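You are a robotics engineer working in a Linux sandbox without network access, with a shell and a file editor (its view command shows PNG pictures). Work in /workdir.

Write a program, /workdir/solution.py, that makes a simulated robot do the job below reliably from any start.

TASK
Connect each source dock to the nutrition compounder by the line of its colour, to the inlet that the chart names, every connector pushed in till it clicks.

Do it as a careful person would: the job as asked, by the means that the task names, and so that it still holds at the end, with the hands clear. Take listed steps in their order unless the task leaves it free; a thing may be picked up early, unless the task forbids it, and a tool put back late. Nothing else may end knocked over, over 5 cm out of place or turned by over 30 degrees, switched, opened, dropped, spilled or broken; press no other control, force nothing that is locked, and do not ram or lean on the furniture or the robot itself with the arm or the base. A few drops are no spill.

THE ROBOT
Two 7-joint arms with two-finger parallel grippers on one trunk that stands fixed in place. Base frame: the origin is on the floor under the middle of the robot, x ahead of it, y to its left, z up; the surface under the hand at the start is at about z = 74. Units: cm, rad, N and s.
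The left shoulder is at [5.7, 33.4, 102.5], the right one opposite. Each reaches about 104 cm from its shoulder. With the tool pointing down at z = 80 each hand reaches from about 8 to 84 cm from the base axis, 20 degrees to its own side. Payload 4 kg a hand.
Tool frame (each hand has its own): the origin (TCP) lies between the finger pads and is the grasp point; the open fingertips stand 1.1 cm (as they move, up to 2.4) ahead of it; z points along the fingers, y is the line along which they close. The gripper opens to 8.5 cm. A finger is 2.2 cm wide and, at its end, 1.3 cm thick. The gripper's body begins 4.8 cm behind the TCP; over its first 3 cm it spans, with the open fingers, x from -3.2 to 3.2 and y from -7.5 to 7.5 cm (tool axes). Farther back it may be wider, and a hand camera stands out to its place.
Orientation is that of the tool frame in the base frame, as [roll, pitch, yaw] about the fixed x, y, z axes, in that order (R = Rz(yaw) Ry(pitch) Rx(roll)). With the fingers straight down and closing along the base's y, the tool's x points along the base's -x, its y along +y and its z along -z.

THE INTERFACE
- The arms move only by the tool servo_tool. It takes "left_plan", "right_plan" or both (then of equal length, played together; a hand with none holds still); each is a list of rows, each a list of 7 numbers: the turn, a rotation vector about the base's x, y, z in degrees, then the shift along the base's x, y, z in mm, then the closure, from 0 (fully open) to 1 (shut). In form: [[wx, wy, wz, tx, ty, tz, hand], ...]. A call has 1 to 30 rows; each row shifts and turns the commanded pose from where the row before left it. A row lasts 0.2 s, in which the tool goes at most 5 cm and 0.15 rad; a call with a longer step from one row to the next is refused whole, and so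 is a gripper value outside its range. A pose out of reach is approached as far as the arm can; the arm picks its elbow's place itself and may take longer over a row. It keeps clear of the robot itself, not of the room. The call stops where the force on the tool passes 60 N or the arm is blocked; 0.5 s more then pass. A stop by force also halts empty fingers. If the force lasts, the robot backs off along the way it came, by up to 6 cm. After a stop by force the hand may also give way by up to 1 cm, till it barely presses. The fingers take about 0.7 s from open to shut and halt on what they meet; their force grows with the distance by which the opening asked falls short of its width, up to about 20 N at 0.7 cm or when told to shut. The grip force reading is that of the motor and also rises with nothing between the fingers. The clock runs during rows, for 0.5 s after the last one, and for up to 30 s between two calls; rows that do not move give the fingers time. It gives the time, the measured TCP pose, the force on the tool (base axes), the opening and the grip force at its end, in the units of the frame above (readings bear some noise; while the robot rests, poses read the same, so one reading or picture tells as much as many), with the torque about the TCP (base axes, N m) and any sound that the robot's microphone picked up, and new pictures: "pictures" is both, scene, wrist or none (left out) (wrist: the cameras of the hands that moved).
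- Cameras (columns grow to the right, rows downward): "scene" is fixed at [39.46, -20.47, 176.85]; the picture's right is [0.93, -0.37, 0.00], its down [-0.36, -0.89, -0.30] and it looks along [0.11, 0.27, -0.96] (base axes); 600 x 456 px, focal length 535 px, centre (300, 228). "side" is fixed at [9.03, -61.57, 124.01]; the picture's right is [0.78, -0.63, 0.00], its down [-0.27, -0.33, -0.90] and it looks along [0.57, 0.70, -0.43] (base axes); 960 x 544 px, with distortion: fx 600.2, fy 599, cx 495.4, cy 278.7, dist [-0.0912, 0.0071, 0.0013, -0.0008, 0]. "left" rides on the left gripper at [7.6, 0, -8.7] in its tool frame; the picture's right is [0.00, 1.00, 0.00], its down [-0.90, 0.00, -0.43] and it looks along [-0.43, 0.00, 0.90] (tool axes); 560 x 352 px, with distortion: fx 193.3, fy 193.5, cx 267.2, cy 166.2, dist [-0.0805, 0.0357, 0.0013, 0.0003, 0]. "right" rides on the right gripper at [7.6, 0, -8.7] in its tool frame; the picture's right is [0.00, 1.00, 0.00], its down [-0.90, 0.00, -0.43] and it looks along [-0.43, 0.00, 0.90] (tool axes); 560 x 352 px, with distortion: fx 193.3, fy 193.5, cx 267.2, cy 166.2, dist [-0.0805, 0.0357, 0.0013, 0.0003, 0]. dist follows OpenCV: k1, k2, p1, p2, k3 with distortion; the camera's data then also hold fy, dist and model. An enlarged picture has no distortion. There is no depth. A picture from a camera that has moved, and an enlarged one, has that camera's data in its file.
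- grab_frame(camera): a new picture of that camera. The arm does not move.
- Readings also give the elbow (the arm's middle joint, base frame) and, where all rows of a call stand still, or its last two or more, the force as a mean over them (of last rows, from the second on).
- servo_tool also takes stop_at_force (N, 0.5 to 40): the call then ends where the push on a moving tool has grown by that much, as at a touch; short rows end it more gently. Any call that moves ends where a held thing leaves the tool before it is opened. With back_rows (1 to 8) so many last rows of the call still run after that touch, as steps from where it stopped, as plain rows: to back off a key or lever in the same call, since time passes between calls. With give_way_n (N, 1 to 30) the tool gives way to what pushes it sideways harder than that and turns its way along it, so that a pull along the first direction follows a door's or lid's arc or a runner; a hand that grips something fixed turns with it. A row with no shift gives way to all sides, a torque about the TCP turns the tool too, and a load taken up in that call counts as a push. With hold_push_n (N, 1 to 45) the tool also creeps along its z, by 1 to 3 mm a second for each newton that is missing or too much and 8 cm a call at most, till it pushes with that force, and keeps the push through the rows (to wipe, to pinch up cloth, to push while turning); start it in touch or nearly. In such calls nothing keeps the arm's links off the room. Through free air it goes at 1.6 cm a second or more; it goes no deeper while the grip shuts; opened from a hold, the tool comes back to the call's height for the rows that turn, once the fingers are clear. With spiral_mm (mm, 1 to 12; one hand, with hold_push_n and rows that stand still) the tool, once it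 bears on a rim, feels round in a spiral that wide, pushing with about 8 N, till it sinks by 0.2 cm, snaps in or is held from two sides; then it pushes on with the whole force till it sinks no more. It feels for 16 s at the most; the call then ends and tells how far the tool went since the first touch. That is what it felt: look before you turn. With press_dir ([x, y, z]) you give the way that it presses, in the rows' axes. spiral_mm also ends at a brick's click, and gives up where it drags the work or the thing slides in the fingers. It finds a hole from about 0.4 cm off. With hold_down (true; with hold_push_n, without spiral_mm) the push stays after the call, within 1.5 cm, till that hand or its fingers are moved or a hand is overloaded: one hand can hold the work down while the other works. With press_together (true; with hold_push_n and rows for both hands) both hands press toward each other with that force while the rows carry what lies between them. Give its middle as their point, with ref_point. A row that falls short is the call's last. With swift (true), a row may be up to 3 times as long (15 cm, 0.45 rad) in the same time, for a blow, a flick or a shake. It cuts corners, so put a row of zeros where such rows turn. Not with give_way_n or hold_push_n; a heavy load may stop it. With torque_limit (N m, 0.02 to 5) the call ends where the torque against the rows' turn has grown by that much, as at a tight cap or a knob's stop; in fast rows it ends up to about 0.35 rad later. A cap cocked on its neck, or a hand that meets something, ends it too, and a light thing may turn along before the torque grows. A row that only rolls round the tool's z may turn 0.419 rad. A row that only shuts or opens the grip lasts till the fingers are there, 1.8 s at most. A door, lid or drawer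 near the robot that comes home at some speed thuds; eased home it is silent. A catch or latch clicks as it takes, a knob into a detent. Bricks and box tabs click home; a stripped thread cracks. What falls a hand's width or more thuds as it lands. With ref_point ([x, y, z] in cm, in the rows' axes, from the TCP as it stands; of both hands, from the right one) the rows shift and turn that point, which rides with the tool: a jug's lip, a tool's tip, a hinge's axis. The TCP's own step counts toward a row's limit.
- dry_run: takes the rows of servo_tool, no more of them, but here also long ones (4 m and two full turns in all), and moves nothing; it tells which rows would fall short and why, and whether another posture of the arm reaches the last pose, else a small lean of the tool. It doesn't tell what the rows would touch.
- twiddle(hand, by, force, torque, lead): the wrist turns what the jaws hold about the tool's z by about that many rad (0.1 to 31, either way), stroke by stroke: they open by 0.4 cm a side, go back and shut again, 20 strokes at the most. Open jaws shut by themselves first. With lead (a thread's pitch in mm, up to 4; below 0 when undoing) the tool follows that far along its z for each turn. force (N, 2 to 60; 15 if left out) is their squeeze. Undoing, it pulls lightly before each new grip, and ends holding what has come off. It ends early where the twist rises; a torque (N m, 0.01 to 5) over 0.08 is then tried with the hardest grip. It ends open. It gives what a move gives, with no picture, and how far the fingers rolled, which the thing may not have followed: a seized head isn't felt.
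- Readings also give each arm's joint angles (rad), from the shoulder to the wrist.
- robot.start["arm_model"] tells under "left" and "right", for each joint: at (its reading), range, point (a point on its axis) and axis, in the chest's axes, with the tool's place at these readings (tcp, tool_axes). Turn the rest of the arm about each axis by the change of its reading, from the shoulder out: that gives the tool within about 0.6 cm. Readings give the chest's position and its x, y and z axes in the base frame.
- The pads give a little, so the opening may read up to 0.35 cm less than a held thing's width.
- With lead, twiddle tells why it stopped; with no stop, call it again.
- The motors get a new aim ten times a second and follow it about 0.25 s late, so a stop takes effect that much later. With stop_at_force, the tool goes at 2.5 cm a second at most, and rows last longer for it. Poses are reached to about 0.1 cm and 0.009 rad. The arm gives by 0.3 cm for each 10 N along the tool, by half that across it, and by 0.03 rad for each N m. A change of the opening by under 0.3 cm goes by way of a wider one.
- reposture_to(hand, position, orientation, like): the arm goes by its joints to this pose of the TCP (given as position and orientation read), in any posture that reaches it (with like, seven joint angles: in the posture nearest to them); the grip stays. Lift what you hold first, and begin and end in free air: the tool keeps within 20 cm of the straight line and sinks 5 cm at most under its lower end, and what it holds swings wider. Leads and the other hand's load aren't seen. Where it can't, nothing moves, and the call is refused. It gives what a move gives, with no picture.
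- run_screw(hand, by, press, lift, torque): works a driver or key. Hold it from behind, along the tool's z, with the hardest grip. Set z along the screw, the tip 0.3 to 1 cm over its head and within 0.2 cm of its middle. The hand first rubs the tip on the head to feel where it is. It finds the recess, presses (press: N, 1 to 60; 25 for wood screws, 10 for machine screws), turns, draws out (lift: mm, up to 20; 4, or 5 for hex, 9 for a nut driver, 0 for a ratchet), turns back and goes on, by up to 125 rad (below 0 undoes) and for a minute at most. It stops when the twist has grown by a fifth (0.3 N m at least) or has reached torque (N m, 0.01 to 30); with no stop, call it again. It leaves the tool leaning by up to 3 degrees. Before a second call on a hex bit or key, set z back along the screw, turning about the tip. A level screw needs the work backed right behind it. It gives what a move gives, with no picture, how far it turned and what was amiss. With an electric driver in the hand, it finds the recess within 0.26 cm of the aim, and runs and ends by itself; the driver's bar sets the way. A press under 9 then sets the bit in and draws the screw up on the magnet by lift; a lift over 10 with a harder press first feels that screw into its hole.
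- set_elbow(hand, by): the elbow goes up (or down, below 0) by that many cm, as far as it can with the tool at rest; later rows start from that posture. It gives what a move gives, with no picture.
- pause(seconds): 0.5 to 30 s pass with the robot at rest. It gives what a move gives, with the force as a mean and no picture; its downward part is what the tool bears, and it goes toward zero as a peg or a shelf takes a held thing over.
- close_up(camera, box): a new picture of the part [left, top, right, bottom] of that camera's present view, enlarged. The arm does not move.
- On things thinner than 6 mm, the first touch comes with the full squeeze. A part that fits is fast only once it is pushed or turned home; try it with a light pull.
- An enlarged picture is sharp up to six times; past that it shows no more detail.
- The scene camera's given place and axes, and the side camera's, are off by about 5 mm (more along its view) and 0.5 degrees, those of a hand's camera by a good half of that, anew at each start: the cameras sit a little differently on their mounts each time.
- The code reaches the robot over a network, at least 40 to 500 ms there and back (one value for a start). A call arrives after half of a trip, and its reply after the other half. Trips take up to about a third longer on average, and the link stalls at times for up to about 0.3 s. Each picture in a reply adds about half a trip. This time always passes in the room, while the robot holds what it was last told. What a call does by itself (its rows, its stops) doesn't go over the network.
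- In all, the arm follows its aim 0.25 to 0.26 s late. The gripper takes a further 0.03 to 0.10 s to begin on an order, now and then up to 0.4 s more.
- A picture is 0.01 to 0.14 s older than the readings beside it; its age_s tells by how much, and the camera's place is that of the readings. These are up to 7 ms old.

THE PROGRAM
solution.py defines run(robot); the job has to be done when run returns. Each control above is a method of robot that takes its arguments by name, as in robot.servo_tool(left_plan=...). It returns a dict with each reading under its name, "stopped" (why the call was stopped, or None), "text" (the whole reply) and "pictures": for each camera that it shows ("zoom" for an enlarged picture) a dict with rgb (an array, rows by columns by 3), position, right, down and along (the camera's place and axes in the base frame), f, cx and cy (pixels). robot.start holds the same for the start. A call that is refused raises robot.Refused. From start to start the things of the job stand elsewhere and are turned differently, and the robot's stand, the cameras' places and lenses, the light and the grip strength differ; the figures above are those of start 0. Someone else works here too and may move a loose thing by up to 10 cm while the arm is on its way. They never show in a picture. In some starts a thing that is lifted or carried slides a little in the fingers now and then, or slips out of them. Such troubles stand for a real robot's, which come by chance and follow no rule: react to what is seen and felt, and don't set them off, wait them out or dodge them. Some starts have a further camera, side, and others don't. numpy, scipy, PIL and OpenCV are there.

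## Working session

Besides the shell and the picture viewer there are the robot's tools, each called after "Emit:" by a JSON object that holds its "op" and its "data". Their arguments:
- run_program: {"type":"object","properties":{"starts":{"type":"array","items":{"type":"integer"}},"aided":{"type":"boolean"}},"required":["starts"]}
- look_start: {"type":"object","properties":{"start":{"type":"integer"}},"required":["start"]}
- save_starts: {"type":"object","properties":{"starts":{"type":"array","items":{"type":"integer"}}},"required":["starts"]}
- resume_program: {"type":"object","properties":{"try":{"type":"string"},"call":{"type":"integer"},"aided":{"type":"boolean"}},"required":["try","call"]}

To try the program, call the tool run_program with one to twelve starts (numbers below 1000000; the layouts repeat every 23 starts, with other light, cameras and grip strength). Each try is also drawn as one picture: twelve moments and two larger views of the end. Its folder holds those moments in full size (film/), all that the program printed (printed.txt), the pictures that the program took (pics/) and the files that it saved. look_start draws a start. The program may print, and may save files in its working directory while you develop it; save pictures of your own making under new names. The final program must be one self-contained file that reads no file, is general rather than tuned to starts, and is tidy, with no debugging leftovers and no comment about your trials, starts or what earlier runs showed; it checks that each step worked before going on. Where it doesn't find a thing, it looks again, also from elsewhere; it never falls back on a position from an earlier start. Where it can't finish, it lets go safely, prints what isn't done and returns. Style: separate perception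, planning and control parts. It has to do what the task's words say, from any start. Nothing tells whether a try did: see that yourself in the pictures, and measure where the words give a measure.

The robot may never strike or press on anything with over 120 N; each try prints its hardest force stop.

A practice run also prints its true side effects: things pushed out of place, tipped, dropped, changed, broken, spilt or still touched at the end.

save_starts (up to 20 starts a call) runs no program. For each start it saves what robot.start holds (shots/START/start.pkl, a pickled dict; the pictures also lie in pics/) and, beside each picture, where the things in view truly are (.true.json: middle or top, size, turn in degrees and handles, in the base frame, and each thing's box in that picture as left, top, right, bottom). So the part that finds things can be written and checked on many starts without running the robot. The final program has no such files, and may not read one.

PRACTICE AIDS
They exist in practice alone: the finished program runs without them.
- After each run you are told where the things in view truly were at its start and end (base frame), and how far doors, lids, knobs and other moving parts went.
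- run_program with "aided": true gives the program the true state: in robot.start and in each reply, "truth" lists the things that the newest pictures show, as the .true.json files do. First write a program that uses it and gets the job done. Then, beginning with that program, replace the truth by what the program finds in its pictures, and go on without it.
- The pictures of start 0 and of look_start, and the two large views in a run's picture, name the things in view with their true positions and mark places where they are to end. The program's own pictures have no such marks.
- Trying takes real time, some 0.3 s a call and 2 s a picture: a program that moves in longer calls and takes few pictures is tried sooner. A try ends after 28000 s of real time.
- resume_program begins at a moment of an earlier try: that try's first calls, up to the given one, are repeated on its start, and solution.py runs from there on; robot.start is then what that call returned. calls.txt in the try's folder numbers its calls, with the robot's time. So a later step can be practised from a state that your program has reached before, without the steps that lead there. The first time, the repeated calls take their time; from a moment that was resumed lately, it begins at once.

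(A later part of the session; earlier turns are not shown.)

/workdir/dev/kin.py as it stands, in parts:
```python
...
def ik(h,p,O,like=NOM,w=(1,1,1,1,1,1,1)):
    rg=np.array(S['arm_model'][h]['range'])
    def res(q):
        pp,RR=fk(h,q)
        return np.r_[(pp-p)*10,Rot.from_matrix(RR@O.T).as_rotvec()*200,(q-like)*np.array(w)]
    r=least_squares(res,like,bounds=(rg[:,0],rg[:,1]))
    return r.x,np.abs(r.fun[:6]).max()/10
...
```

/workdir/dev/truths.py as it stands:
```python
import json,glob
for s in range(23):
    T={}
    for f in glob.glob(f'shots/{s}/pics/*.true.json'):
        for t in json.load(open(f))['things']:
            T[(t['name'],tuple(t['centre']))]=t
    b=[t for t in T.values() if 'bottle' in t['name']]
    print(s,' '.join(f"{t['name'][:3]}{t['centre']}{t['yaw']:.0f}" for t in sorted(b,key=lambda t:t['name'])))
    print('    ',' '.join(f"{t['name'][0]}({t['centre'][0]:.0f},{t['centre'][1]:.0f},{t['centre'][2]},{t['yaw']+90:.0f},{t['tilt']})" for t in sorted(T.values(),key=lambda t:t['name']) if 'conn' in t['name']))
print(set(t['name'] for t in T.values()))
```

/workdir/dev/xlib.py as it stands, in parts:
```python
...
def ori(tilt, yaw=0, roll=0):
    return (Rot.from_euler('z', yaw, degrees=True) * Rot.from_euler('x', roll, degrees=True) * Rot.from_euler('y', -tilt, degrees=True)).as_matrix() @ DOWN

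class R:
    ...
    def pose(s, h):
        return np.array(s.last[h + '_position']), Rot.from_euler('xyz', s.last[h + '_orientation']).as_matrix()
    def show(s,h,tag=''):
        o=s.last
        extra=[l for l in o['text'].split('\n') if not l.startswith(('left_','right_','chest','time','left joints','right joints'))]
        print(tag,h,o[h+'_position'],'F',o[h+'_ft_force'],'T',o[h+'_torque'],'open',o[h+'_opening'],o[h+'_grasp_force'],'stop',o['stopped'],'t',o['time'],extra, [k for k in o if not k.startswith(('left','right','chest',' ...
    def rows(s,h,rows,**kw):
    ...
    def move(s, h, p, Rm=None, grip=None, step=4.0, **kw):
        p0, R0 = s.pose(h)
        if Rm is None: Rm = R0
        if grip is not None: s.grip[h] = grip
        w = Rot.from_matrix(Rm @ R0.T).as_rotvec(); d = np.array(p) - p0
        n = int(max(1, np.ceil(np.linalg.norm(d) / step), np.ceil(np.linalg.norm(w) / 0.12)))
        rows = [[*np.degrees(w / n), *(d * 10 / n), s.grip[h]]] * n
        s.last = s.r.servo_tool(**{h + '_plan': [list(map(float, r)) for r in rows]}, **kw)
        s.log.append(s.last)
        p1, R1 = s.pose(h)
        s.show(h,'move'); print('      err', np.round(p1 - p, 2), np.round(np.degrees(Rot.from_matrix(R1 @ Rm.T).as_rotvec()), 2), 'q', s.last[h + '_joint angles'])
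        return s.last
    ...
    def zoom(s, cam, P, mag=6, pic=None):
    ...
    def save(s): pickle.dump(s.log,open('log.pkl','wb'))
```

```bash
cd /workdir; cat > dev/xlib3.py <<'EOF'
from xlib import *
NOM=[-0.26,0.8,-0.8,1.7,1.0,1.1,1.3]
CAM=np.array([7.6,0,-8.7])
np.set_printoptions(precision=2,suppress=True,linewidth=170)
class M(R):
    def step(s,h,d,w=(0,0,0),n=1,still=0,**kw):
        d=np.array(d,float); w=np.array(w,float)
        rows=[[*np.degrees(w/n),*(d*10/n),s.grip[h]]]*n+[[0,0,0,0,0,0,s.grip[h]]]*still
        s.last=s.r.servo_tool(**{h+'_plan':[list(map(float,r)) for r in rows]},**kw)
        if s.last.get('heard'): print('  HEARD',s.last['heard'],s.last['time'])
        return s.last
    def err(s,h,p,O):
        p1,R1=s.pose(h); return p1-p, Rot.from_matrix(R1@O.T).as_rotvec()
    def go(s,h,p,O,grip=None,step=4,**kw):
        if grip is not None: s.grip[h]=grip
        d,w=s.err(h,p,O)
        n=int(max(1,np.ceil(np.linalg.norm(d)/step),np.ceil(np.linalg.norm(w)/.12)))
        o=s.step(h,-d,-w,min(n,30),**kw)
        d,w=s.err(h,p,O)
        if not o['stopped'] and (np.linalg.norm(d)>.6 or np.linalg.norm(w)>.04): print('  SHORT',h,np.array(p),d,w,o[h+'_joint angles'],repr(o['text'][:150]))
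        return o
    def repo(s,h,p,O):
        t=s.last['time']
        try: s.last=s.r.reposture_to(hand=h,position=list(map(float,p)),orientation=list(map(float,Rot.from_matrix(O).as_euler('xyz'))),like=NOM)
        except s.r.Refused as e: print('REFUSED',h,p,e); return False
        print('repo',h,np.array(p),'dt %.1f'%(s.last['time']-t),*s.err(h,p,O),s.last[h+'_joint angles'],s.last['stopped'])
        return True
    def T(s,col,show=True):
        t=s.r.grab_frame(camera='scene')['truth']
        if show: print('   T',[(x['name'][0]+x['name'][-4:-2],x['centre'],round(x.get('yaw',-90)+90),x.get('tilt')) for x in t if x['name'].startswith(col) and 'bott' not in x['name']])
        return [x for x in t if x['name']==col+' connector']
    def tag(s,name): s.log[-1]['tag']=name
    def box(s,h,b,name):
        z=s.r.close_up(camera=h,box=b); z['cam']=h; z['tag']=name; z['reading']={k:v for k,v in s.last.items() if k!='pictures'}; s.log.append(z)
EOF
cat > solution.py <<'EOF'
import sys; sys.path.insert(0,'/workdir/dev')
from xlib3 import *
def run(robot):
    r=M(robot)
    b={t['name']:t['centre'][1] for t in robot.start['truth'] if 'bottle' in t['name']}
    y0=b['glucose bottle']-17 if 'glucose bottle' in b else b['saline bottle']+17
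    sg={'left':1,'right':-1}
    park=lambda h: r.repo(h,[36,sg[h]*52,104],ori(15,40*sg[h]))
    for h in sg: park(h)
    spot={'red':15,'green':-15,'yellow':42,'blue':-42}
    for col,H in [('green',3),('red',12),('yellow',6),('blue',22)]:
        cs=r.T(col); c=np.array([x['centre'] for x in cs]); v=c[0]-c[1]; yaw=(np.degrees(np.arctan2(v[1],v[0]))+180)%180-90
        a=np.array([np.cos(np.radians(yaw)),np.sin(np.radians(yaw)),0]); g=c.mean(0)-17.3*a; g[2]=76.35
        s=np.sign(spot[col]); h='left' if s>0 else 'right'; O=ori(0,yaw+90*s)
        if not r.repo(h,g+[0,0,22],O): continue
        r.go(h,g+[0,0,3],O,grip=.5,pictures='wrist'); r.go(h,g-[0,0,.3],O,stop_at_force=4); r.grip[h]=1; r.step(h,[0,0,0]); r.show(h,col); print(r.last[h+'_joint angles'])
        r.go(h,g+[0,0,H],O,step=2); r.T(col)
        O=ori(0,90*s); p=np.array([31,y0+spot[col],76.8])
        r.go(h,p+[10,0,H],O,step=3); r.T(col); r.show(h,col)
        r.go(h,p+[6,0,3],O,step=2); r.T(col)
        r.go(h,p,O,step=2); r.grip[h]=.5; r.step(h,[0,0,0]); print(r.last[h+'_joint angles']); r.go(h,p+[3,0,20],O); r.T('')
        park(h)
    r.T('')
EOF
```

```text
(no output)
```

Emit:
{"op": "run_program", "data": {"starts": [19,13], "aided": true}}

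```text
start 19: the program ran to its end; ended at 95 s after 53 calls; force stops 0; side effects: none; picture: runs/011_start19/film.png
truly, at the start (base frame, cm): yellow line middle [51.7, -4.9, 74.3]; yellow connector middle [59.2, 6.0, 74.7], turned -66.0 degrees; yellow connector middle [64.9, -6.8, 74.7], turned -66.0 degrees; red line middle [50.7, 46.8, 74.3]; red connector middle [63.3, 51.1, 74.7], turned -103.0 degrees; red connector middle [60.1, 37.4, 74.7], turned -103.0 degrees; green line middle [59.7, -20.3, 74.3]; green connector middle [70.2, -12.2, 74.7], turned -84.0 degrees; green connector middle [71.7, -26.1, 74.7], turned -84.0 degrees; blue line middle [56.9, 21.8, 74.3]; blue connector middle [67.7, 29.6, 74.7], turned -86.0 degrees; blue connector middle [68.7, 15.6, 74.7], turned -86.0 degrees; saline bottle middle [76.2, -7.0, 87.9], turned -90.0 degrees; glucose bottle middle [76.3, 27.0, 87.9], turned -90.0 degrees; amino acid bottle middle [76.3, 35.5, 87.9], turned -90.0 degrees; sterile water bottle middle [76.2, -15.5, 87.9], turned -90.0 degrees
truly, at the end (base frame, cm): yellow line middle [36.5, 48.7, 74.5]; yellow connector middle [46.9, 57.6, 74.8], turned -86.0 degrees; yellow connector middle [48.0, 38.2, 75.0], turned -107.0 degrees; red line middle [37.5, 32.5, 74.3]; red connector middle [44.9, 43.5, 74.8], turned -57.0 degrees; red connector middle [44.4, 37.6, 74.8], turned -12.0 degrees; green line middle [37.3, -6.6, 74.3]; green connector middle [48.2, -6.5, 74.8], turned -124.0 degrees; green connector middle [47.8, -13.2, 74.8], turned -95.0 degrees; blue line middle [56.6, 25.1, 74.3]; blue connector middle [68.1, 29.7, 74.8], turned -105.0 degrees; blue connector middle [67.2, 15.8, 74.8],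 turned -104.0 degrees
', [37.1, -6.4, 74.5], 0, None), ('gct', [47.7, -6.5, 74.8], -34, 87), ('gct', [47.8, -13.2, 74.8], -7, 90), ('bli', [56.9, 21.7, 74.3], 0, None), ('bct', [67.7, 29.6, 74.7], 5, 90), ('bct', [68.7, 15.6, 74.7], 4, 90)]
repo left [ 36  52 104] dt 5.0 [ 0.01  0.04 -0.01] [-0. -0.  0.] [-1.871, 0.471, -1.824, 1.936, 0.663, 1.178, 2.293] None
   T [('yli', [46.2, 1.5, 74.3], 0, None), ('yct', [58.8, 5.3, 74.8], -10, 90), ('yct', [56.2, -4.1, 74.8], 4, 90)]
repo left [40.83  5.21 98.35] dt 6.3 [ 0.01 -0.    0.03] [-0. -0. -0.] [0.066, 0.552, -0.96, 1.573, 0.471, 1.258, 0.738] None
yellow left [40.63, 5.23, 76.41] F [-2.9, 1.2, 8.2] T [0.04, 0.08, 0.02] open 0.43 33.9 stop None t 78.4 [] []
[0.232, 0.859, -0.691, 1.845, 0.796, 0.74, 0.469]
   T [('yli', [45.5, 2.7, 76.9], 0, None), ('yct', [56.3, 7.5, 74.9], -15, 79), ('yct', [56.3, -4.4, 74.8], -3, 90)]
   T [('yli', [44.3, 47.1, 78.0], 0, None), ('yct', [53.0, 49.2, 74.8], -44, 85), ('yct', [49.6, 30.9, 74.9], -55, 76)]
yellow left [41.05, 51.92, 82.81] F [0.2, -0.6, 0.1] T [0.0, 0.03, -0.01] open 0.43 33.9 stop None t 84.2 [] []
   T [('yli', [41.6, 47.8, 76.3], 0, None), ('yct', [51.6, 51.7, 74.8], -32, 90), ('yct', [49.9, 33.2, 74.9], -40, 77)]
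[-1.108, 0.679, -0.628, 2.279, 0.958, 0.468, 1.262]
   T [('yli', [36.5, 48.7, 74.5], 0, None), ('yct', [46.9, 57.6, 74.8], 4, 90), ('yct', [48.0, 38.2, 75.0], -17, 84), ('rli', [37.5, 32.5, 74.3], 0, None), ('rct', [44.9, 43.5, 74.8], 33, 90), ('rct', [44.4, 37.6, 74.8], 78, 90), ('gli', [37.3, -6.6, 74.3], 0, None), ('gct', [48.2, -6.5, 74.8], -34, 90), ('gct', [47.8, -13.2, 74.8], -5, 90), ('bli', [56.6, 25.1, 74.3], 0, None), ('bct', [68.1, 29.7, 74.8], -15, 90), ('bct', [67.2, 15.8, 74.8], -14, 90)]
repo left [ 36  52 104] dt 3.1 [-0.01  0.06 -0.02] [-0.    0.   -0.01] [-1.871, 0.468, -1.822, 1.936, 0.661, 1.175, 2.302] None
   T [('bli', [56.6, 25.1, 74.3], 0, None), ('bct', [68.1, 29.7, 74.8], -15, 90), ('bct', [67.2, 15.8, 74.8], -14, 90)]
REFUSED right [50.39 23.87 98.35] it found no way there; nothing moved
   T [('yli', [36.5, 48.7, 74.5], 0, None), ('yct', [46.9, 57.6, 74.8], 4, 90), ('yct', [48.0, 38.2, 75.0], -17, 84), ('rli', [37.5, 32.5, 74.3], 0, None), ('rct', [44.9, 43.5, 74.8], 33, 90), ('rct', [44.4, 37.6, 74.8], 78, 90), ('gli', [37.3, -6.6, 74.3], 0, None), ('gct', [48.2, -6.5, 74.8], -34, 90), ('gct', [47.8, -13.2, 74.8], -5, 90), ('bli', [56.6, 25.1, 74.3], 0, None), ('bct', [68.1, 29.7, 74.8], -15, 90), ('bct', [67.2, 15.8, 74.8], -14, 90)]

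start 13: the program ran to its end; ended at 100 s after 53 calls; force stops 0; side effects: none; picture: runs/011_start13/film.png
truly, at the start (base frame, cm): yellow line middle [49.3, 2.1, 74.4]; yellow connector middle [57.7, 12.6, 74.8], turned -69.0 degrees; yellow connector middle [62.3, -0.8, 74.7], turned -71.0 degrees; red line middle [42.5, 22.3, 74.4]; red connector middle [53.5, 31.6, 74.7], turned -76.0 degrees; red connector middle [53.8, 15.6, 74.8], turned -87.0 degrees; green line middle [64.1, -27.8, 74.3]; green connector middle [70.5, -16.2, 74.7], turned -60.0 degrees; green connector middle [77.4, -28.3, 74.7], turned -60.0 degrees; blue line middle [54.3, 16.1, 74.3]; blue connector middle [67.5, 17.8, 74.7], turned -114.0 degrees; blue connector middle [61.6, 5.0, 74.7], turned -115.0 degrees; amino acid bottle middle [76.3, 30.5, 87.9], turned -90.0 degrees; saline bottle middle [76.2, -12.0, 87.9], turned -90.0 degrees; glucose bottle middle [76.3, 22.0, 87.9], turned -90.0 degrees; sterile water bottle middle [76.2, -20.5, 87.9], turned -90.0 degrees
truly, at the end (base frame, cm): yellow line middle [37.0, 43.0, 74.7]; yellow connector middle [45.9, 37.3, 75.1], turned -150.0 degrees; yellow connector middle [43.8, 32.1, 74.8], turned -128.0 degrees; red line middle [35.9, 35.0, 74.4]; red connector middle [42.7, 40.4, 74.8], turned -83.0 degrees; red connector middle [47.1, 41.7, 74.8], turned -48.0 degrees; green line middle [37.0, -10.5, 74.3]; green connector middle [48.5, -6.5, 74.8], turned -103.0 degrees; green connector middle [48.0, -17.5, 74.8], turned -94.0 degrees; blue line middle [49.3, 36.2, 74.3]; blue connector middle [59.4, 30.8, 74.8], turned -153.0 degrees; blue connector middle [51.7, 22.6, 74.8], turned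 -145.0 degrees
 [37.0, -10.5, 74.3], 0, None), ('gct', [48.5, -6.5, 74.8], -13, 90), ('gct', [48.0, -17.5, 74.8], -4, 90), ('bli', [54.0, 16.0, 74.3], 0, None), ('bct', [67.5, 17.8, 74.8], -21, 90), ('bct', [61.4, 5.2, 74.8], -26, 90)]
repo left [ 36  52 104] dt 5.2 [ 0.    0.01 -0.01] [-0.  0.  0.] [-1.597, 0.846, -2.051, 1.937, 0.977, 1.574, 1.887] None
   T [('yli', [49.2, 2.1, 74.4], 0, None), ('yct', [57.4, 12.5, 74.8], 19, 87), ('yct', [62.3, -0.8, 74.7], 19, 90)]
repo left [43.62 -0.13 98.35] dt 7.0 [-0.02 -0.02  0.03] [ 0.  0. -0.] [0.627, 0.513, -0.154, 1.384, 0.08, 1.251, 0.435] None
yellow left [43.75, -0.2, 76.44] F [-0.3, -0.7, 5.8] T [0.01, 0.05, -0.02] open 0.45 25.3 stop None t 80.4 [] []
[0.642, 0.81, -0.122, 1.649, 0.138, 0.688, 0.379]
   T [('yli', [48.7, 1.8, 77.3], 0, None), ('yct', [57.2, 12.4, 74.8], 25, 84), ('yct', [60.8, -1.3, 74.9], 18, 82)]
   T [('yli', [43.8, 41.6, 77.6], 0, None), ('yct', [48.7, 34.2, 74.9], -67, 83), ('yct', [46.5, 28.0, 74.9], -65, 80)]
yellow left [41.16, 46.94, 82.95] F [0.9, -0.4, -0.8] T [0.0, 0.04, -0.01] open 0.45 26.1 stop None t 86.2 [] []
   T [('yli', [41.1, 41.7, 75.9], 0, None), ('yct', [48.5, 35.0, 75.1], -63, 86), ('yct', [45.9, 28.9, 74.8], -57, 89)]
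[-0.639, 0.552, -0.168, 2.37, 0.386, 0.243, 1.691]
   T [('yli', [37.0, 43.0, 74.7], 0, None), ('yct', [45.9, 37.3, 75.1], -60, 85), ('yct', [43.8, 32.1, 74.8], -38, 90), ('rli', [35.9, 35.0, 74.4], 0, None), ('rct', [42.7, 40.4, 74.8], 7, 90), ('rct', [47.1, 41.7, 74.8], 42, 89), ('gli', [37.0, -10.5, 74.3], 0, None), ('gct', [48.5, -6.5, 74.8], -13, 90), ('gct', [48.0, -17.5, 74.8], -4, 90), ('bli', [49.3, 36.2, 74.3], 0, None), ('bct', [59.4, 30.8, 74.8], -63, 90), ('bct', [51.7, 22.6, 74.8], -55, 90)]
repo left [ 36  52 104] dt 5.0 [0.03 0.05 0.01] [-0. -0. -0.] [-1.876, 0.463, -1.822, 1.936, 0.656, 1.171, 2.306] None
   T [('bli', [49.3, 36.2, 74.3], 0, None), ('bct', [59.4, 30.8, 74.8], -63, 90), ('bct', [51.7, 22.6, 74.8], -55, 90)]
REFUSED right [42.94 38.54 98.35] it found no way there; nothing moved
   T [('yli', [37.0, 43.0, 74.7], 0, None), ('yct', [45.9, 37.3, 75.1], -60, 85), ('yct', [43.8, 32.1, 74.8], -38, 90), ('rli', [35.9, 35.0, 74.4], 0, None), ('rct', [42.7, 40.4, 74.8], 7, 90), ('rct', [47.1, 41.7, 74.8], 42, 89), ('gli', [37.0, -10.5, 74.3], 0, None), ('gct', [48.5, -6.5, 74.8], -13, 90), ('gct', [48.0, -17.5, 74.8], -4, 90), ('bli', [49.3, 36.2, 74.3], 0, None), ('bct', [59.4, 30.8, 74.8], -63, 90), ('bct', [51.7, 22.6, 74.8], -55, 90)]
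```

View /workdir/runs/011_start19/film.png

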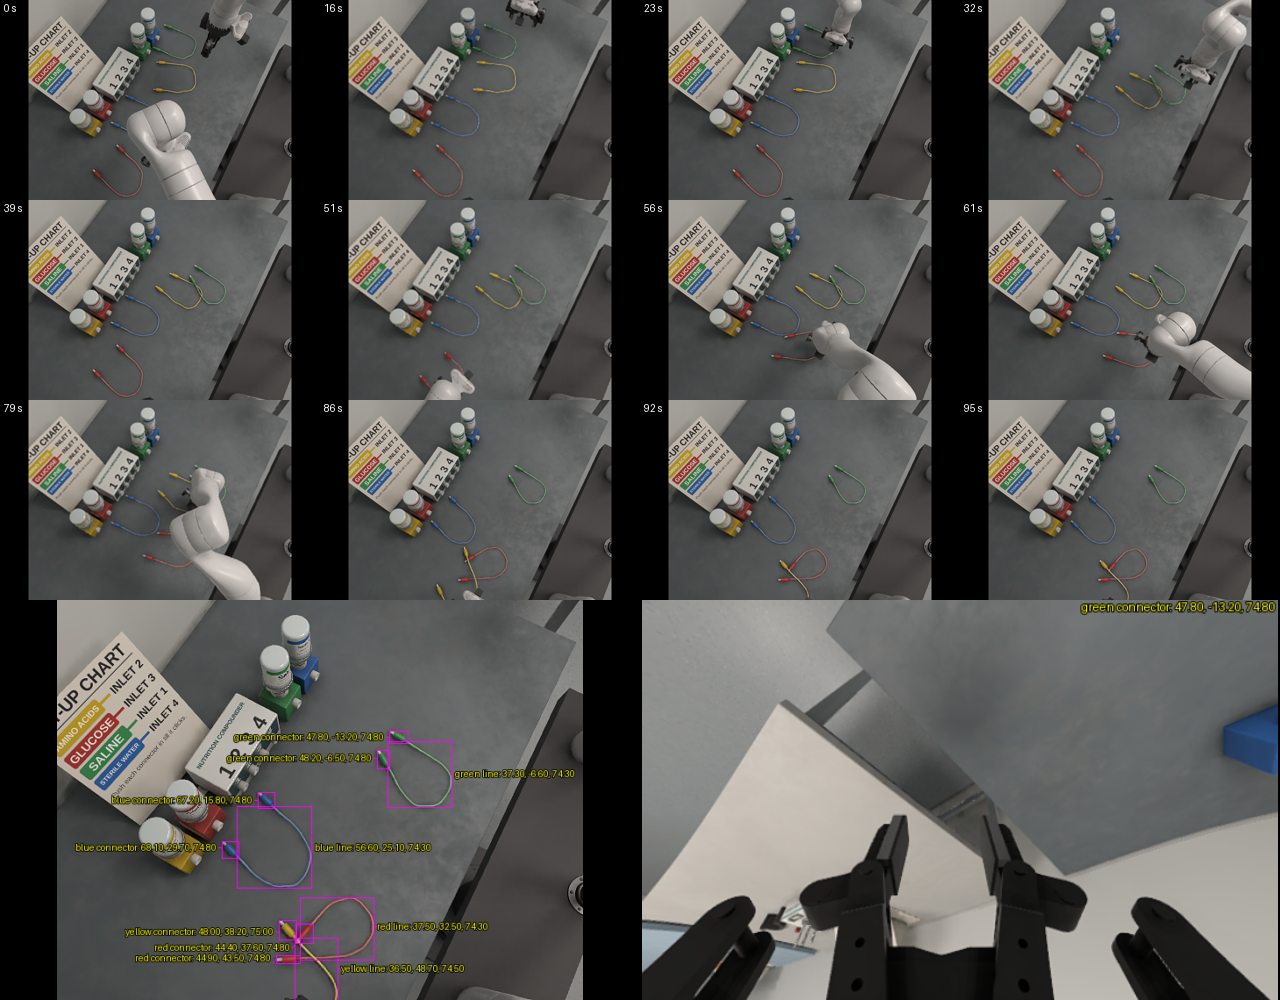

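```bash
cd /workdir; head -24 runs/011_start19/printed.txt | cut -c1-220; cat dev/truths.py >/dev/null; python3 dev/truths.py | awk 'NR%2==0' | sed 's/,74.[78]//g; s/,90)/)/g' | cut -c1-170
```

```text
repo left [ 36  52 104] dt 3.5 [ 0.03  0.04 -0.02] [ 0.  0. -0.] [-1.868, 0.464, -1.819, 1.934, 0.66, 1.178, 2.3] None
repo right [ 36 -52 104] dt 6.7 [0.   0.01 0.01] [0.   0.01 0.  ] [-1.873, 0.456, -1.813, 1.93, 0.646, 1.173, 2.314] None
   T [('gli', [59.7, -20.3, 74.3], 0, None), ('gct', [70.2, -12.2, 74.7], 6, 90), ('gct', [71.7, -26.1, 74.7], 6, 90)]
repo right [ 53.75 -21.01  98.35] dt 5.3 [0.02 0.01 0.  ] [ 0. -0. -0.] [-0.323, 0.709, -1.058, 1.4, 0.611, 1.381, 0.937] None
green right [53.78, -21.07, 76.4] F [-3.3, 0.4, 5.7] T [-0.03, 0.09, -0.01] open 0.43 33.8 stop None t 21.5 [] []
[-0.23, 0.977, -0.817, 1.665, 0.876, 0.904, 0.731]
   T [('gli', [59.6, -20.2, 75.6], 0, None), ('gct', [70.1, -12.2, 74.8], 7, 90), ('gct', [71.4, -26.1, 74.8], 3, 90)]
   T [('gli', [46.3, -7.0, 76.1], 0, None), ('gct', [55.9, -8.6, 74.8], -44, 84), ('gct', [55.7, -16.9, 74.8], -24, 90)]
green right [40.86, -4.82, 80.07] F [-0.4, -0.3, -1.3] T [0.03, -0.01, 0.03] open 0.43 34.0 stop None t 25.2 [] []
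   T [('gli', [42.8, -6.8, 76.0], 0, None), ('gct', [53.2, -7.1, 74.8], -36, 84), ('gct', [52.9, -15.1, 74.8], -15, 90)]
[0.346, 0.777, -0.716, 2.075, 0.894, 0.628, -0.113]
   T [('yli', [46.2, 1.5, 74.3], 0, None), ('yct', [58.8, 5.3, 74.8], -10, 90), ('yct', [56.2, -4.1, 74.8], 4, 90), ('rli', [50.7, 46.8, 74.3], 0, None), ('rct', [63.3, 51.1, 74.7], -13, 90), ('rct', [60.1, 37.4, 74.7], 
repo right [ 36 -52 104] dt 6.6 [0.04 0.01 0.04] [ 0.  0. -0.] [-1.77, 0.606, -1.895, 1.932, 0.794, 1.306, 2.131] None
   T [('rli', [50.7, 46.8, 74.3], 0, None), ('rct', [63.3, 51.1, 74.7], -13, 90), ('rct', [60.1, 37.4, 74.7], -13, 90)]
repo left [44.85 48.18 98.35] dt 4.1 [-0.01  0.05  0.04] [-0.01  0.    0.  ] [-0.901, 0.417, -0.742, 1.662, 0.297, 1.182, 1.887] None
red left [44.94, 48.06, 76.41] F [-0.8, -1.4, 5.8] T [-0.01, 0.04, 0.01] open 0.44 33.7 stop None t 48.7 [] []
[-0.689, 0.752, -0.471, 1.946, 0.609, 0.583, 1.613]
   T [('rli', [48.6, 47.2, 81.3], 0, None), ('rct', [59.5, 51.6, 75.0], -9, 68), ('rct', [55.6, 38.2, 75.3], -16, 59)]
   T [('rli', [44.7, 26.9, 81.8], 0, None), ('rct', [52.2, 37.3, 75.3], 23, 59), ('rct', [52.2, 26.7, 75.3], 28, 60)]
red left [41.02, 25.04, 88.73] F [-0.3, 1.0, 0.3] T [-0.03, 0.01, 0.01] open 0.44 33.8 stop None t 53.4 [] []
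   T [('rli', [42.3, 26.6, 75.6], 0, None), ('rct', [52.3, 36.9, 74.8], 22, 90), ('rct', [51.8, 26.6, 74.8], 43, 90)]
[0.108, 0.552, -0.25, 2.44, 0.658, 0.211, 0.602]
   T [('yli', [46.2, 1.5, 74.3], 0, None), ('yct', [58.8, 5.3, 74.8], -10, 90), ('yct', [56.2, -4.1, 74.8], 4, 90), ('rli', [37.0, 26.1, 74.3], 0, None), ('rct', [47.9, 34.7, 74.8], 11, 90), ('rct', [47.7, 22.9, 74.8], 2
repo left [ 36  52 104] dt 5.0 [ 0.01  0.04 -0.01] [-0. -0.  0.] [-1.871, 0.471, -1.824, 1.936, 0.663, 1.178, 2.293] None
     b(60,18,-20) b(55,5,-20,88) g(55,-16,9) g(57,-30,10) r(57,42,23) r(62,29,23) y(68,14,-12) y(65,0,-12)
     b(67,18,-35) b(58,7,-35) g(64,-14,-31) g(57,-26,-31) r(64,38,-27) r(57,26,-27) y(62,-5,5) y(62,-19,2)
     b(68,11,-6) b(67,-3,-5) g(60,-30,10) g(62,-44,10) r(53,20,28) r(61,9,30,89) y(68,-8,7) y(70,-22,7)
     b(65,6,3) b(66,-8,3) g(71,-22,-32) g(51,-34,-78) r(61,30,25) r(66,17,25) y(67,-14,-7) y(68,-27,1)
     b(65,26,22) b(70,13,22) g(65,-25,-27) g(58,-37,-27) r(57,34,-4) r(56,20,-4) y(60,7,-10) y(57,-6,-10)
     b(64,23,7) b(66,10,7) g(52,-22,23) g(58,-34,27) r(71,43,-25) r(65,30,-25) y(64,-6,8) y(66,-19,8)
     b(71,22,-23) b(66,9,-23) g(65,-16,-51) g(58,-24,-37) r(64,37,-27) r(57,24,-33) y(68,-4,1) y(69,-19,0)
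     b(62,0,-28) b(55,-12,-28) g(61,-19,22) g(66,-32,22) r(69,33,-32) r(61,21,-32) y(53,2,39) y(62,-9,39)
     b(64,14,0,89) b(63,2,16) g(62,-23,-4) g(61,-37,-4) r(66,26,17) r(70,13,16) y(58,-4,20) y(63,-17,20)
     b(59,12,20) b(64,-1,19,91) g(67,-21,0) g(67,-35,0) r(75,34,-39) r(66,23,-39) y(63,-5,-16,87) y(60,-19,-15)
     b(62,4,-16) b(58,-10,-16) g(56,-22,27,88) g(63,-34,27) r(60,27,31) r(68,15,31) y(65,-15,-22) y(60,-28,-22)
     b(65,19,-29) b(58,7,-29,89) g(68,-29,1) g(68,-43,1) r(50,33,30) r(57,21,28,89) y(68,8,-8) y(66,-6,-8)
     b(65,17,-9) b(63,3,-9) g(62,-26,-20) g(58,-39,-20) r(64,25,13) r(67,11,13) y(56,5,11,89) y(59,-9,11)
     b(68,18,-24) b(62,5,-25) g(70,-16,30) g(77,-28,30) r(54,32,14) r(54,16,3,88) y(58,13,21,87) y(62,-1,19)
     b(65,15,11) b(68,1,11) g(62,-37,9) g(64,-51,9) r(57,19,4) r(59,4,3,87) y(61,-16,15) y(65,-29,15)
     b(53,16,35) b(62,1,18) g(61,-11,39) g(70,-22,39) r(65,51,-14) r(62,37,-14) y(61,6,-21) y(58,-4,-9)
     b(68,25,-20) b(63,12,-20) g(70,-18,37) g(78,-29,37) r(62,28,37) r(70,17,37) y(68,4,-12) y(66,-10,-12)
     b(62,4,-10) b(59,-10,-7) g(68,-28,33) g(75,-40,33) r(69,32,-13) r(66,18,-13) y(56,-4,13,88) y(59,-18,11)
     b(68,20,16) b(72,6,16) g(60,-34,35) g(68,-46,35) r(55,19,20) r(59,6,20) y(57,-4,-2) y(57,-18,-2)
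     b(68,30,4) b(69,16,4) g(70,-12,6) g(72,-26,6) r(63,51,-13) r(60,37,-13) y(59,6,24) y(65,-7,24)
     b(68,2,-2) b(67,-12,-2) g(48,-32,35) g(56,-43,35) r(62,32,23) r(67,19,23) y(56,-5,9,87) y(59,-18,9)
     b(69,9,-19) b(65,-4,-19) g(68,-26,-25) g(62,-39,-25) r(63,33,-3) r(63,19,-3) y(57,4,16,87) y(61,-10,16)
     b(69,5,-3) b(68,-8,-3) g(54,-21,-6) g(53,-34,-6) r(57,37,16) r(61,24,16) y(61,-3,30) y(68,-15,30)
```

```bash
cd /workdir; python3 -c "
import pickle,cv2,numpy as np
L=pickle.load(open('runs/004_start0/log.pkl','rb'))
ims=[(i,e) for i,e in enumerate(L) if 'zoom' in e.get('pictures',{})]
print([(i,e['cam'],round(e['pictures']['zoom']['f'])) for i,e in ims])
sel=[e['pictures']['zoom']['rgb'][:,:,::-1] for i,e in ims if e['cam']=='left'][-4:]
L=pickle.load(open('runs/010_start19/log.pkl','rb'))
sel+=[e['pictures']['zoom']['rgb'][:,:,::-1] for e in L if e.get('tag')=='cal'][:4]
sel=[cv2.resize(s,(560,350)) for s in sel]
cv2.imwrite('dev/m.png',np.vstack([np.hstack(sel[i:i+2]) for i in range(0,8,2)]))
"
```

```text
[(2, 'left', 369), (3, 'left', 555), (5, 'left', 368), (6, 'left', 551), (8, 'left', 370), (9, 'left', 544), (11, 'left', 369), (12, 'left', 561), (14, 'left', 369), (15, 'left', 552), (17, 'left', 369), (18, 'left', 557), (20, 'left', 758), (23, 'left', 1133), (25, 'left', 1133), (26, 'side', 3556), (28, 'left', 1133), (29, 'side', 3552), (32, 'left', 950), (33, 'side', 3566), (35, 'side', 3566), (42, 'side', 3566)]
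```

View /workdir/dev/m.png

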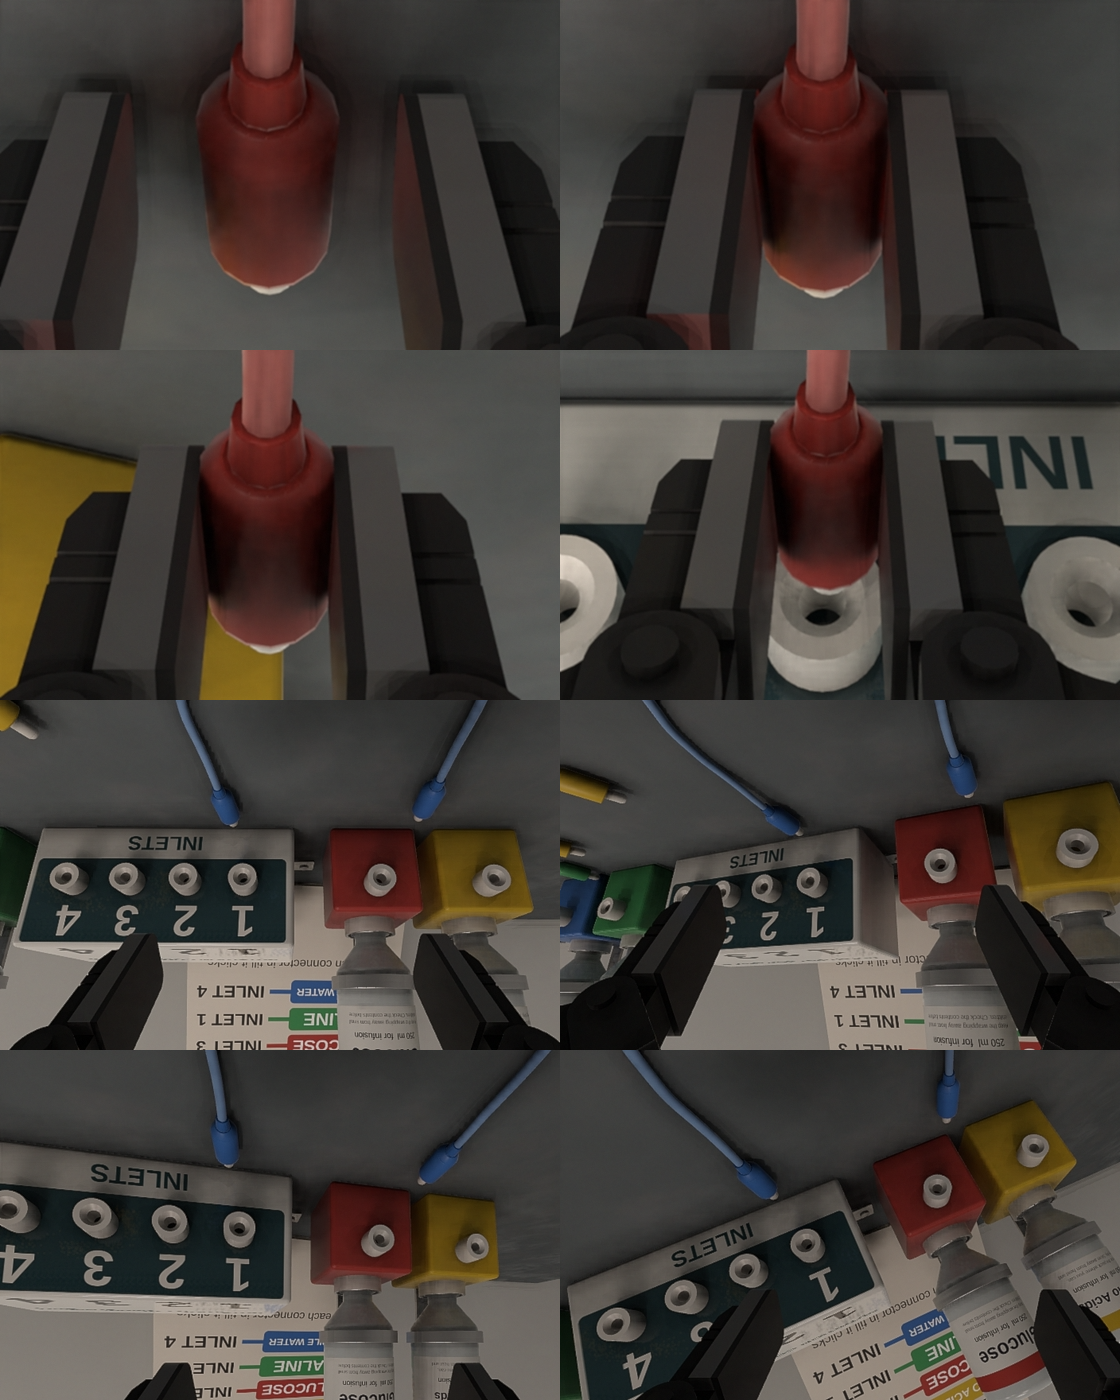

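```bash
cd /workdir/dev; cat > k2.py <<'EOF'
from kin import *
np.set_printoptions(precision=2,suppress=True,linewidth=150)
CAM=np.array([7.6,0,-8.7])
for p,o in [((35,40,112),(15,0)),((35,40,112),(15,15)),((36,42,110),(15,10)),((52,-5,104),(0,90)),((52,-5,104),(18,0)),((48,55,104),(18,-20)),((48,68,104),(18,0)),((47,68,76.5),(18,0)),((47,68,76.5),(18,20)),((31,62,76.5),(0,90)),((50,62,98),(0,90)),((50,-10,98),(0,90)),((50,-15,98),(0,90)),((60,-10,98),(0,90)),((32,32,76.5),(0,90))]:
    q,e=ik('left',np.array(p),ori(*o)); print(p,o,q,round(e,2))
for y0 in (-10,10):
  for cam,o in [([47,10,88],(52,0,0)),([48,21,88],(50,-22,0)),([48,2,87],(62,18,0)),([47,10,89],(55,0,25)),([47,10,88],(55,0,-25)),([45,4,112],(50,0,0))]:
    O=ori(*o); p=np.array(cam)+[0,y0,0]-O@CAM
    q,e=ik('left',p,O); print(y0,p,o,q,round(e,2))
EOF
python3 k2.py
```

```text
(35, 40, 112) (15, 0) [-1.24  0.94 -2.44  1.83  0.88  1.91  2.11] 0.0
(35, 40, 112) (15, 15) [-1.25  0.88 -2.39  1.83  0.87  1.89  1.88] 0.0
(36, 42, 110) (15, 10) [-1.31  0.93 -2.35  1.86  0.91  1.83  2.03] 0.0
(52, -5, 104) (0, 90) [ 0.41  0.85 -0.86  0.77  0.62  1.7   0.59] 0.0
(52, -5, 104) (18, 0) [ 0.32  0.75 -1.06  1.17  0.94  1.45  1.87] 0.0
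(48, 55, 104) (18, -20) [-1.33  1.16 -2.05  1.57  1.15  1.69  3.05] 0.0
(48, 68, 104) (18, 0) [-1.43  1.15 -1.94  1.36  1.23  1.67  3.05] 0.0
(47, 68, 76.5) (18, 0) [-1.45  1.15 -1.11  1.75  1.23  0.77  3.02] 0.0
(47, 68, 76.5) (18, 20) [-1.34  1.01 -0.92  1.82  1.29  0.62  2.52] 0.0
(31, 62, 76.5) (0, 90) [-1.36  0.8  -0.73  2.05  0.91  0.65  1.57] 0.0
(50, 62, 98) (0, 90) [-1.05  0.74 -0.94  1.27  0.59  1.4   1.72] 0.0
(50, -10, 98) (0, 90) [ 0.49  0.92 -0.84  0.84  0.63  1.58  0.49] 0.0
(50, -15, 98) (0, 90) [ 0.64  1.02 -0.84  0.58  0.7   1.69  0.51] 0.0
(60, -10, 98) (0, 90) [ 0.67  1.21 -0.92  0.03  0.91  1.9   0.88] 0.16
(32, 32, 76.5) (0, 90) [-0.22  0.57 -0.34  2.45  0.91  0.23  0.61] 0.0
-10 [58.53  0.   88.63] (52, 0, 0) [ 0.34  0.9  -0.84  1.88  1.93  1.2   0.88] 0.0
-10 [58.71  6.67 88.23] (50, -22, 0) [-0.21  0.98 -1.13  2.14  2.3   0.99  1.18] 0.0
-10 [58.7  -4.52 89.63] (62, 18, 0) [ 0.7   1.01 -0.61  1.53  1.71  1.46  0.78] 0.0
-10 [58.49 -0.52 90.12] (55, 0, 25) [ 0.59  0.93 -0.65  1.68  1.72  1.4   1.28] 0.0
-10 [58.49  0.52 89.12] (55, 0, -25) [ 0.05  1.06 -1.09  2.1   2.38  1.31  0.46] 0.0
-10 [ 56.55  -6.   112.23] (50, 0, 0) [ 0.43  0.58 -0.92  1.41  1.35  1.28  1.55] 0.0
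10 [58.53 20.   88.63] (52, 0, 0) [-0.28  0.9  -1.06  2.28  2.25  1.2   0.87] 0.0
10 [58.71 26.67 88.23] (50, -22, 0) [-0.89  1.12 -1.34  2.28  2.37  0.78  1.6 ] 0.0
10 [58.7  15.48 89.63] (62, 18, 0) [ 0.25  0.9  -0.77  2.09  1.97  1.49  0.53] 0.0
10 [58.49 19.48 90.12] (55, 0, 25) [ 0.11  0.82 -0.79  2.18  2.01  1.36  1.08] 0.0
10 [58.49 20.52 89.12] (55, 0, -25) [-0.62  1.25 -1.35  2.4   2.6   1.26  0.78] 0.0
10 [ 56.55  14.   112.23] (50, 0, 0) [-0.33  0.24 -1.12  1.85  1.18  0.8   1.72] 0.0
```

```bash
cd /workdir; cat > solution.py <<'EOF'
import sys; sys.path.insert(0,'/workdir/dev')
from xlib3 import *
def run(robot):
    r=M(robot)
    b={t['name']:t['centre'][1] for t in robot.start['truth'] if 'bottle' in t['name']}
    y0=[b[k]-v for k,v in {'glucose bottle':17,'saline bottle':-17,'amino acid bottle':25.5,'sterile water bottle':-25.5}.items() if k in b][0]
    sg={'left':1,'right':-1}
    park=lambda h: r.repo(h,[36,sg[h]*42,110],ori(15,10*sg[h]))
    for h in sg: park(h)
    for h in sg:
        for x in (0,240): r.box(h,[x,0,x+320,200],'survey')
    for h,s in sg.items():
        o=ori(50); r.repo(h,np.array([43,y0+s*4,108])-o@CAM,o); r.zoom(h,[94,y0,90],2.5); r.tag('chart')
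        for cam,(t,y,ro) in [([47,10,88],(52,0,0)),([48,21,88],(52,-20,0)),([48,2,87],(62,18,0)),([47,10,89],(55,0,25)),([47,10,88],(55,0,-22))]:
            o=ori(t,y*s,ro*s); p=np.array([cam[0],y0+s*cam[1],cam[2]])-o@CAM
            r.go(h,p,o); print(h,'q',r.last[h+'_joint angles'])
            r.zoom(h,[71,y0+s*9.5,79.5],1.75); r.tag('cal')
        o=ori(50); r.go(h,np.array([43,y0+s*10,106])-o@CAM,o)
        park(h)
    r.log.append({'tag':'y0','y0':y0})
    r.save()
EOF
```

```text
(no output)
```

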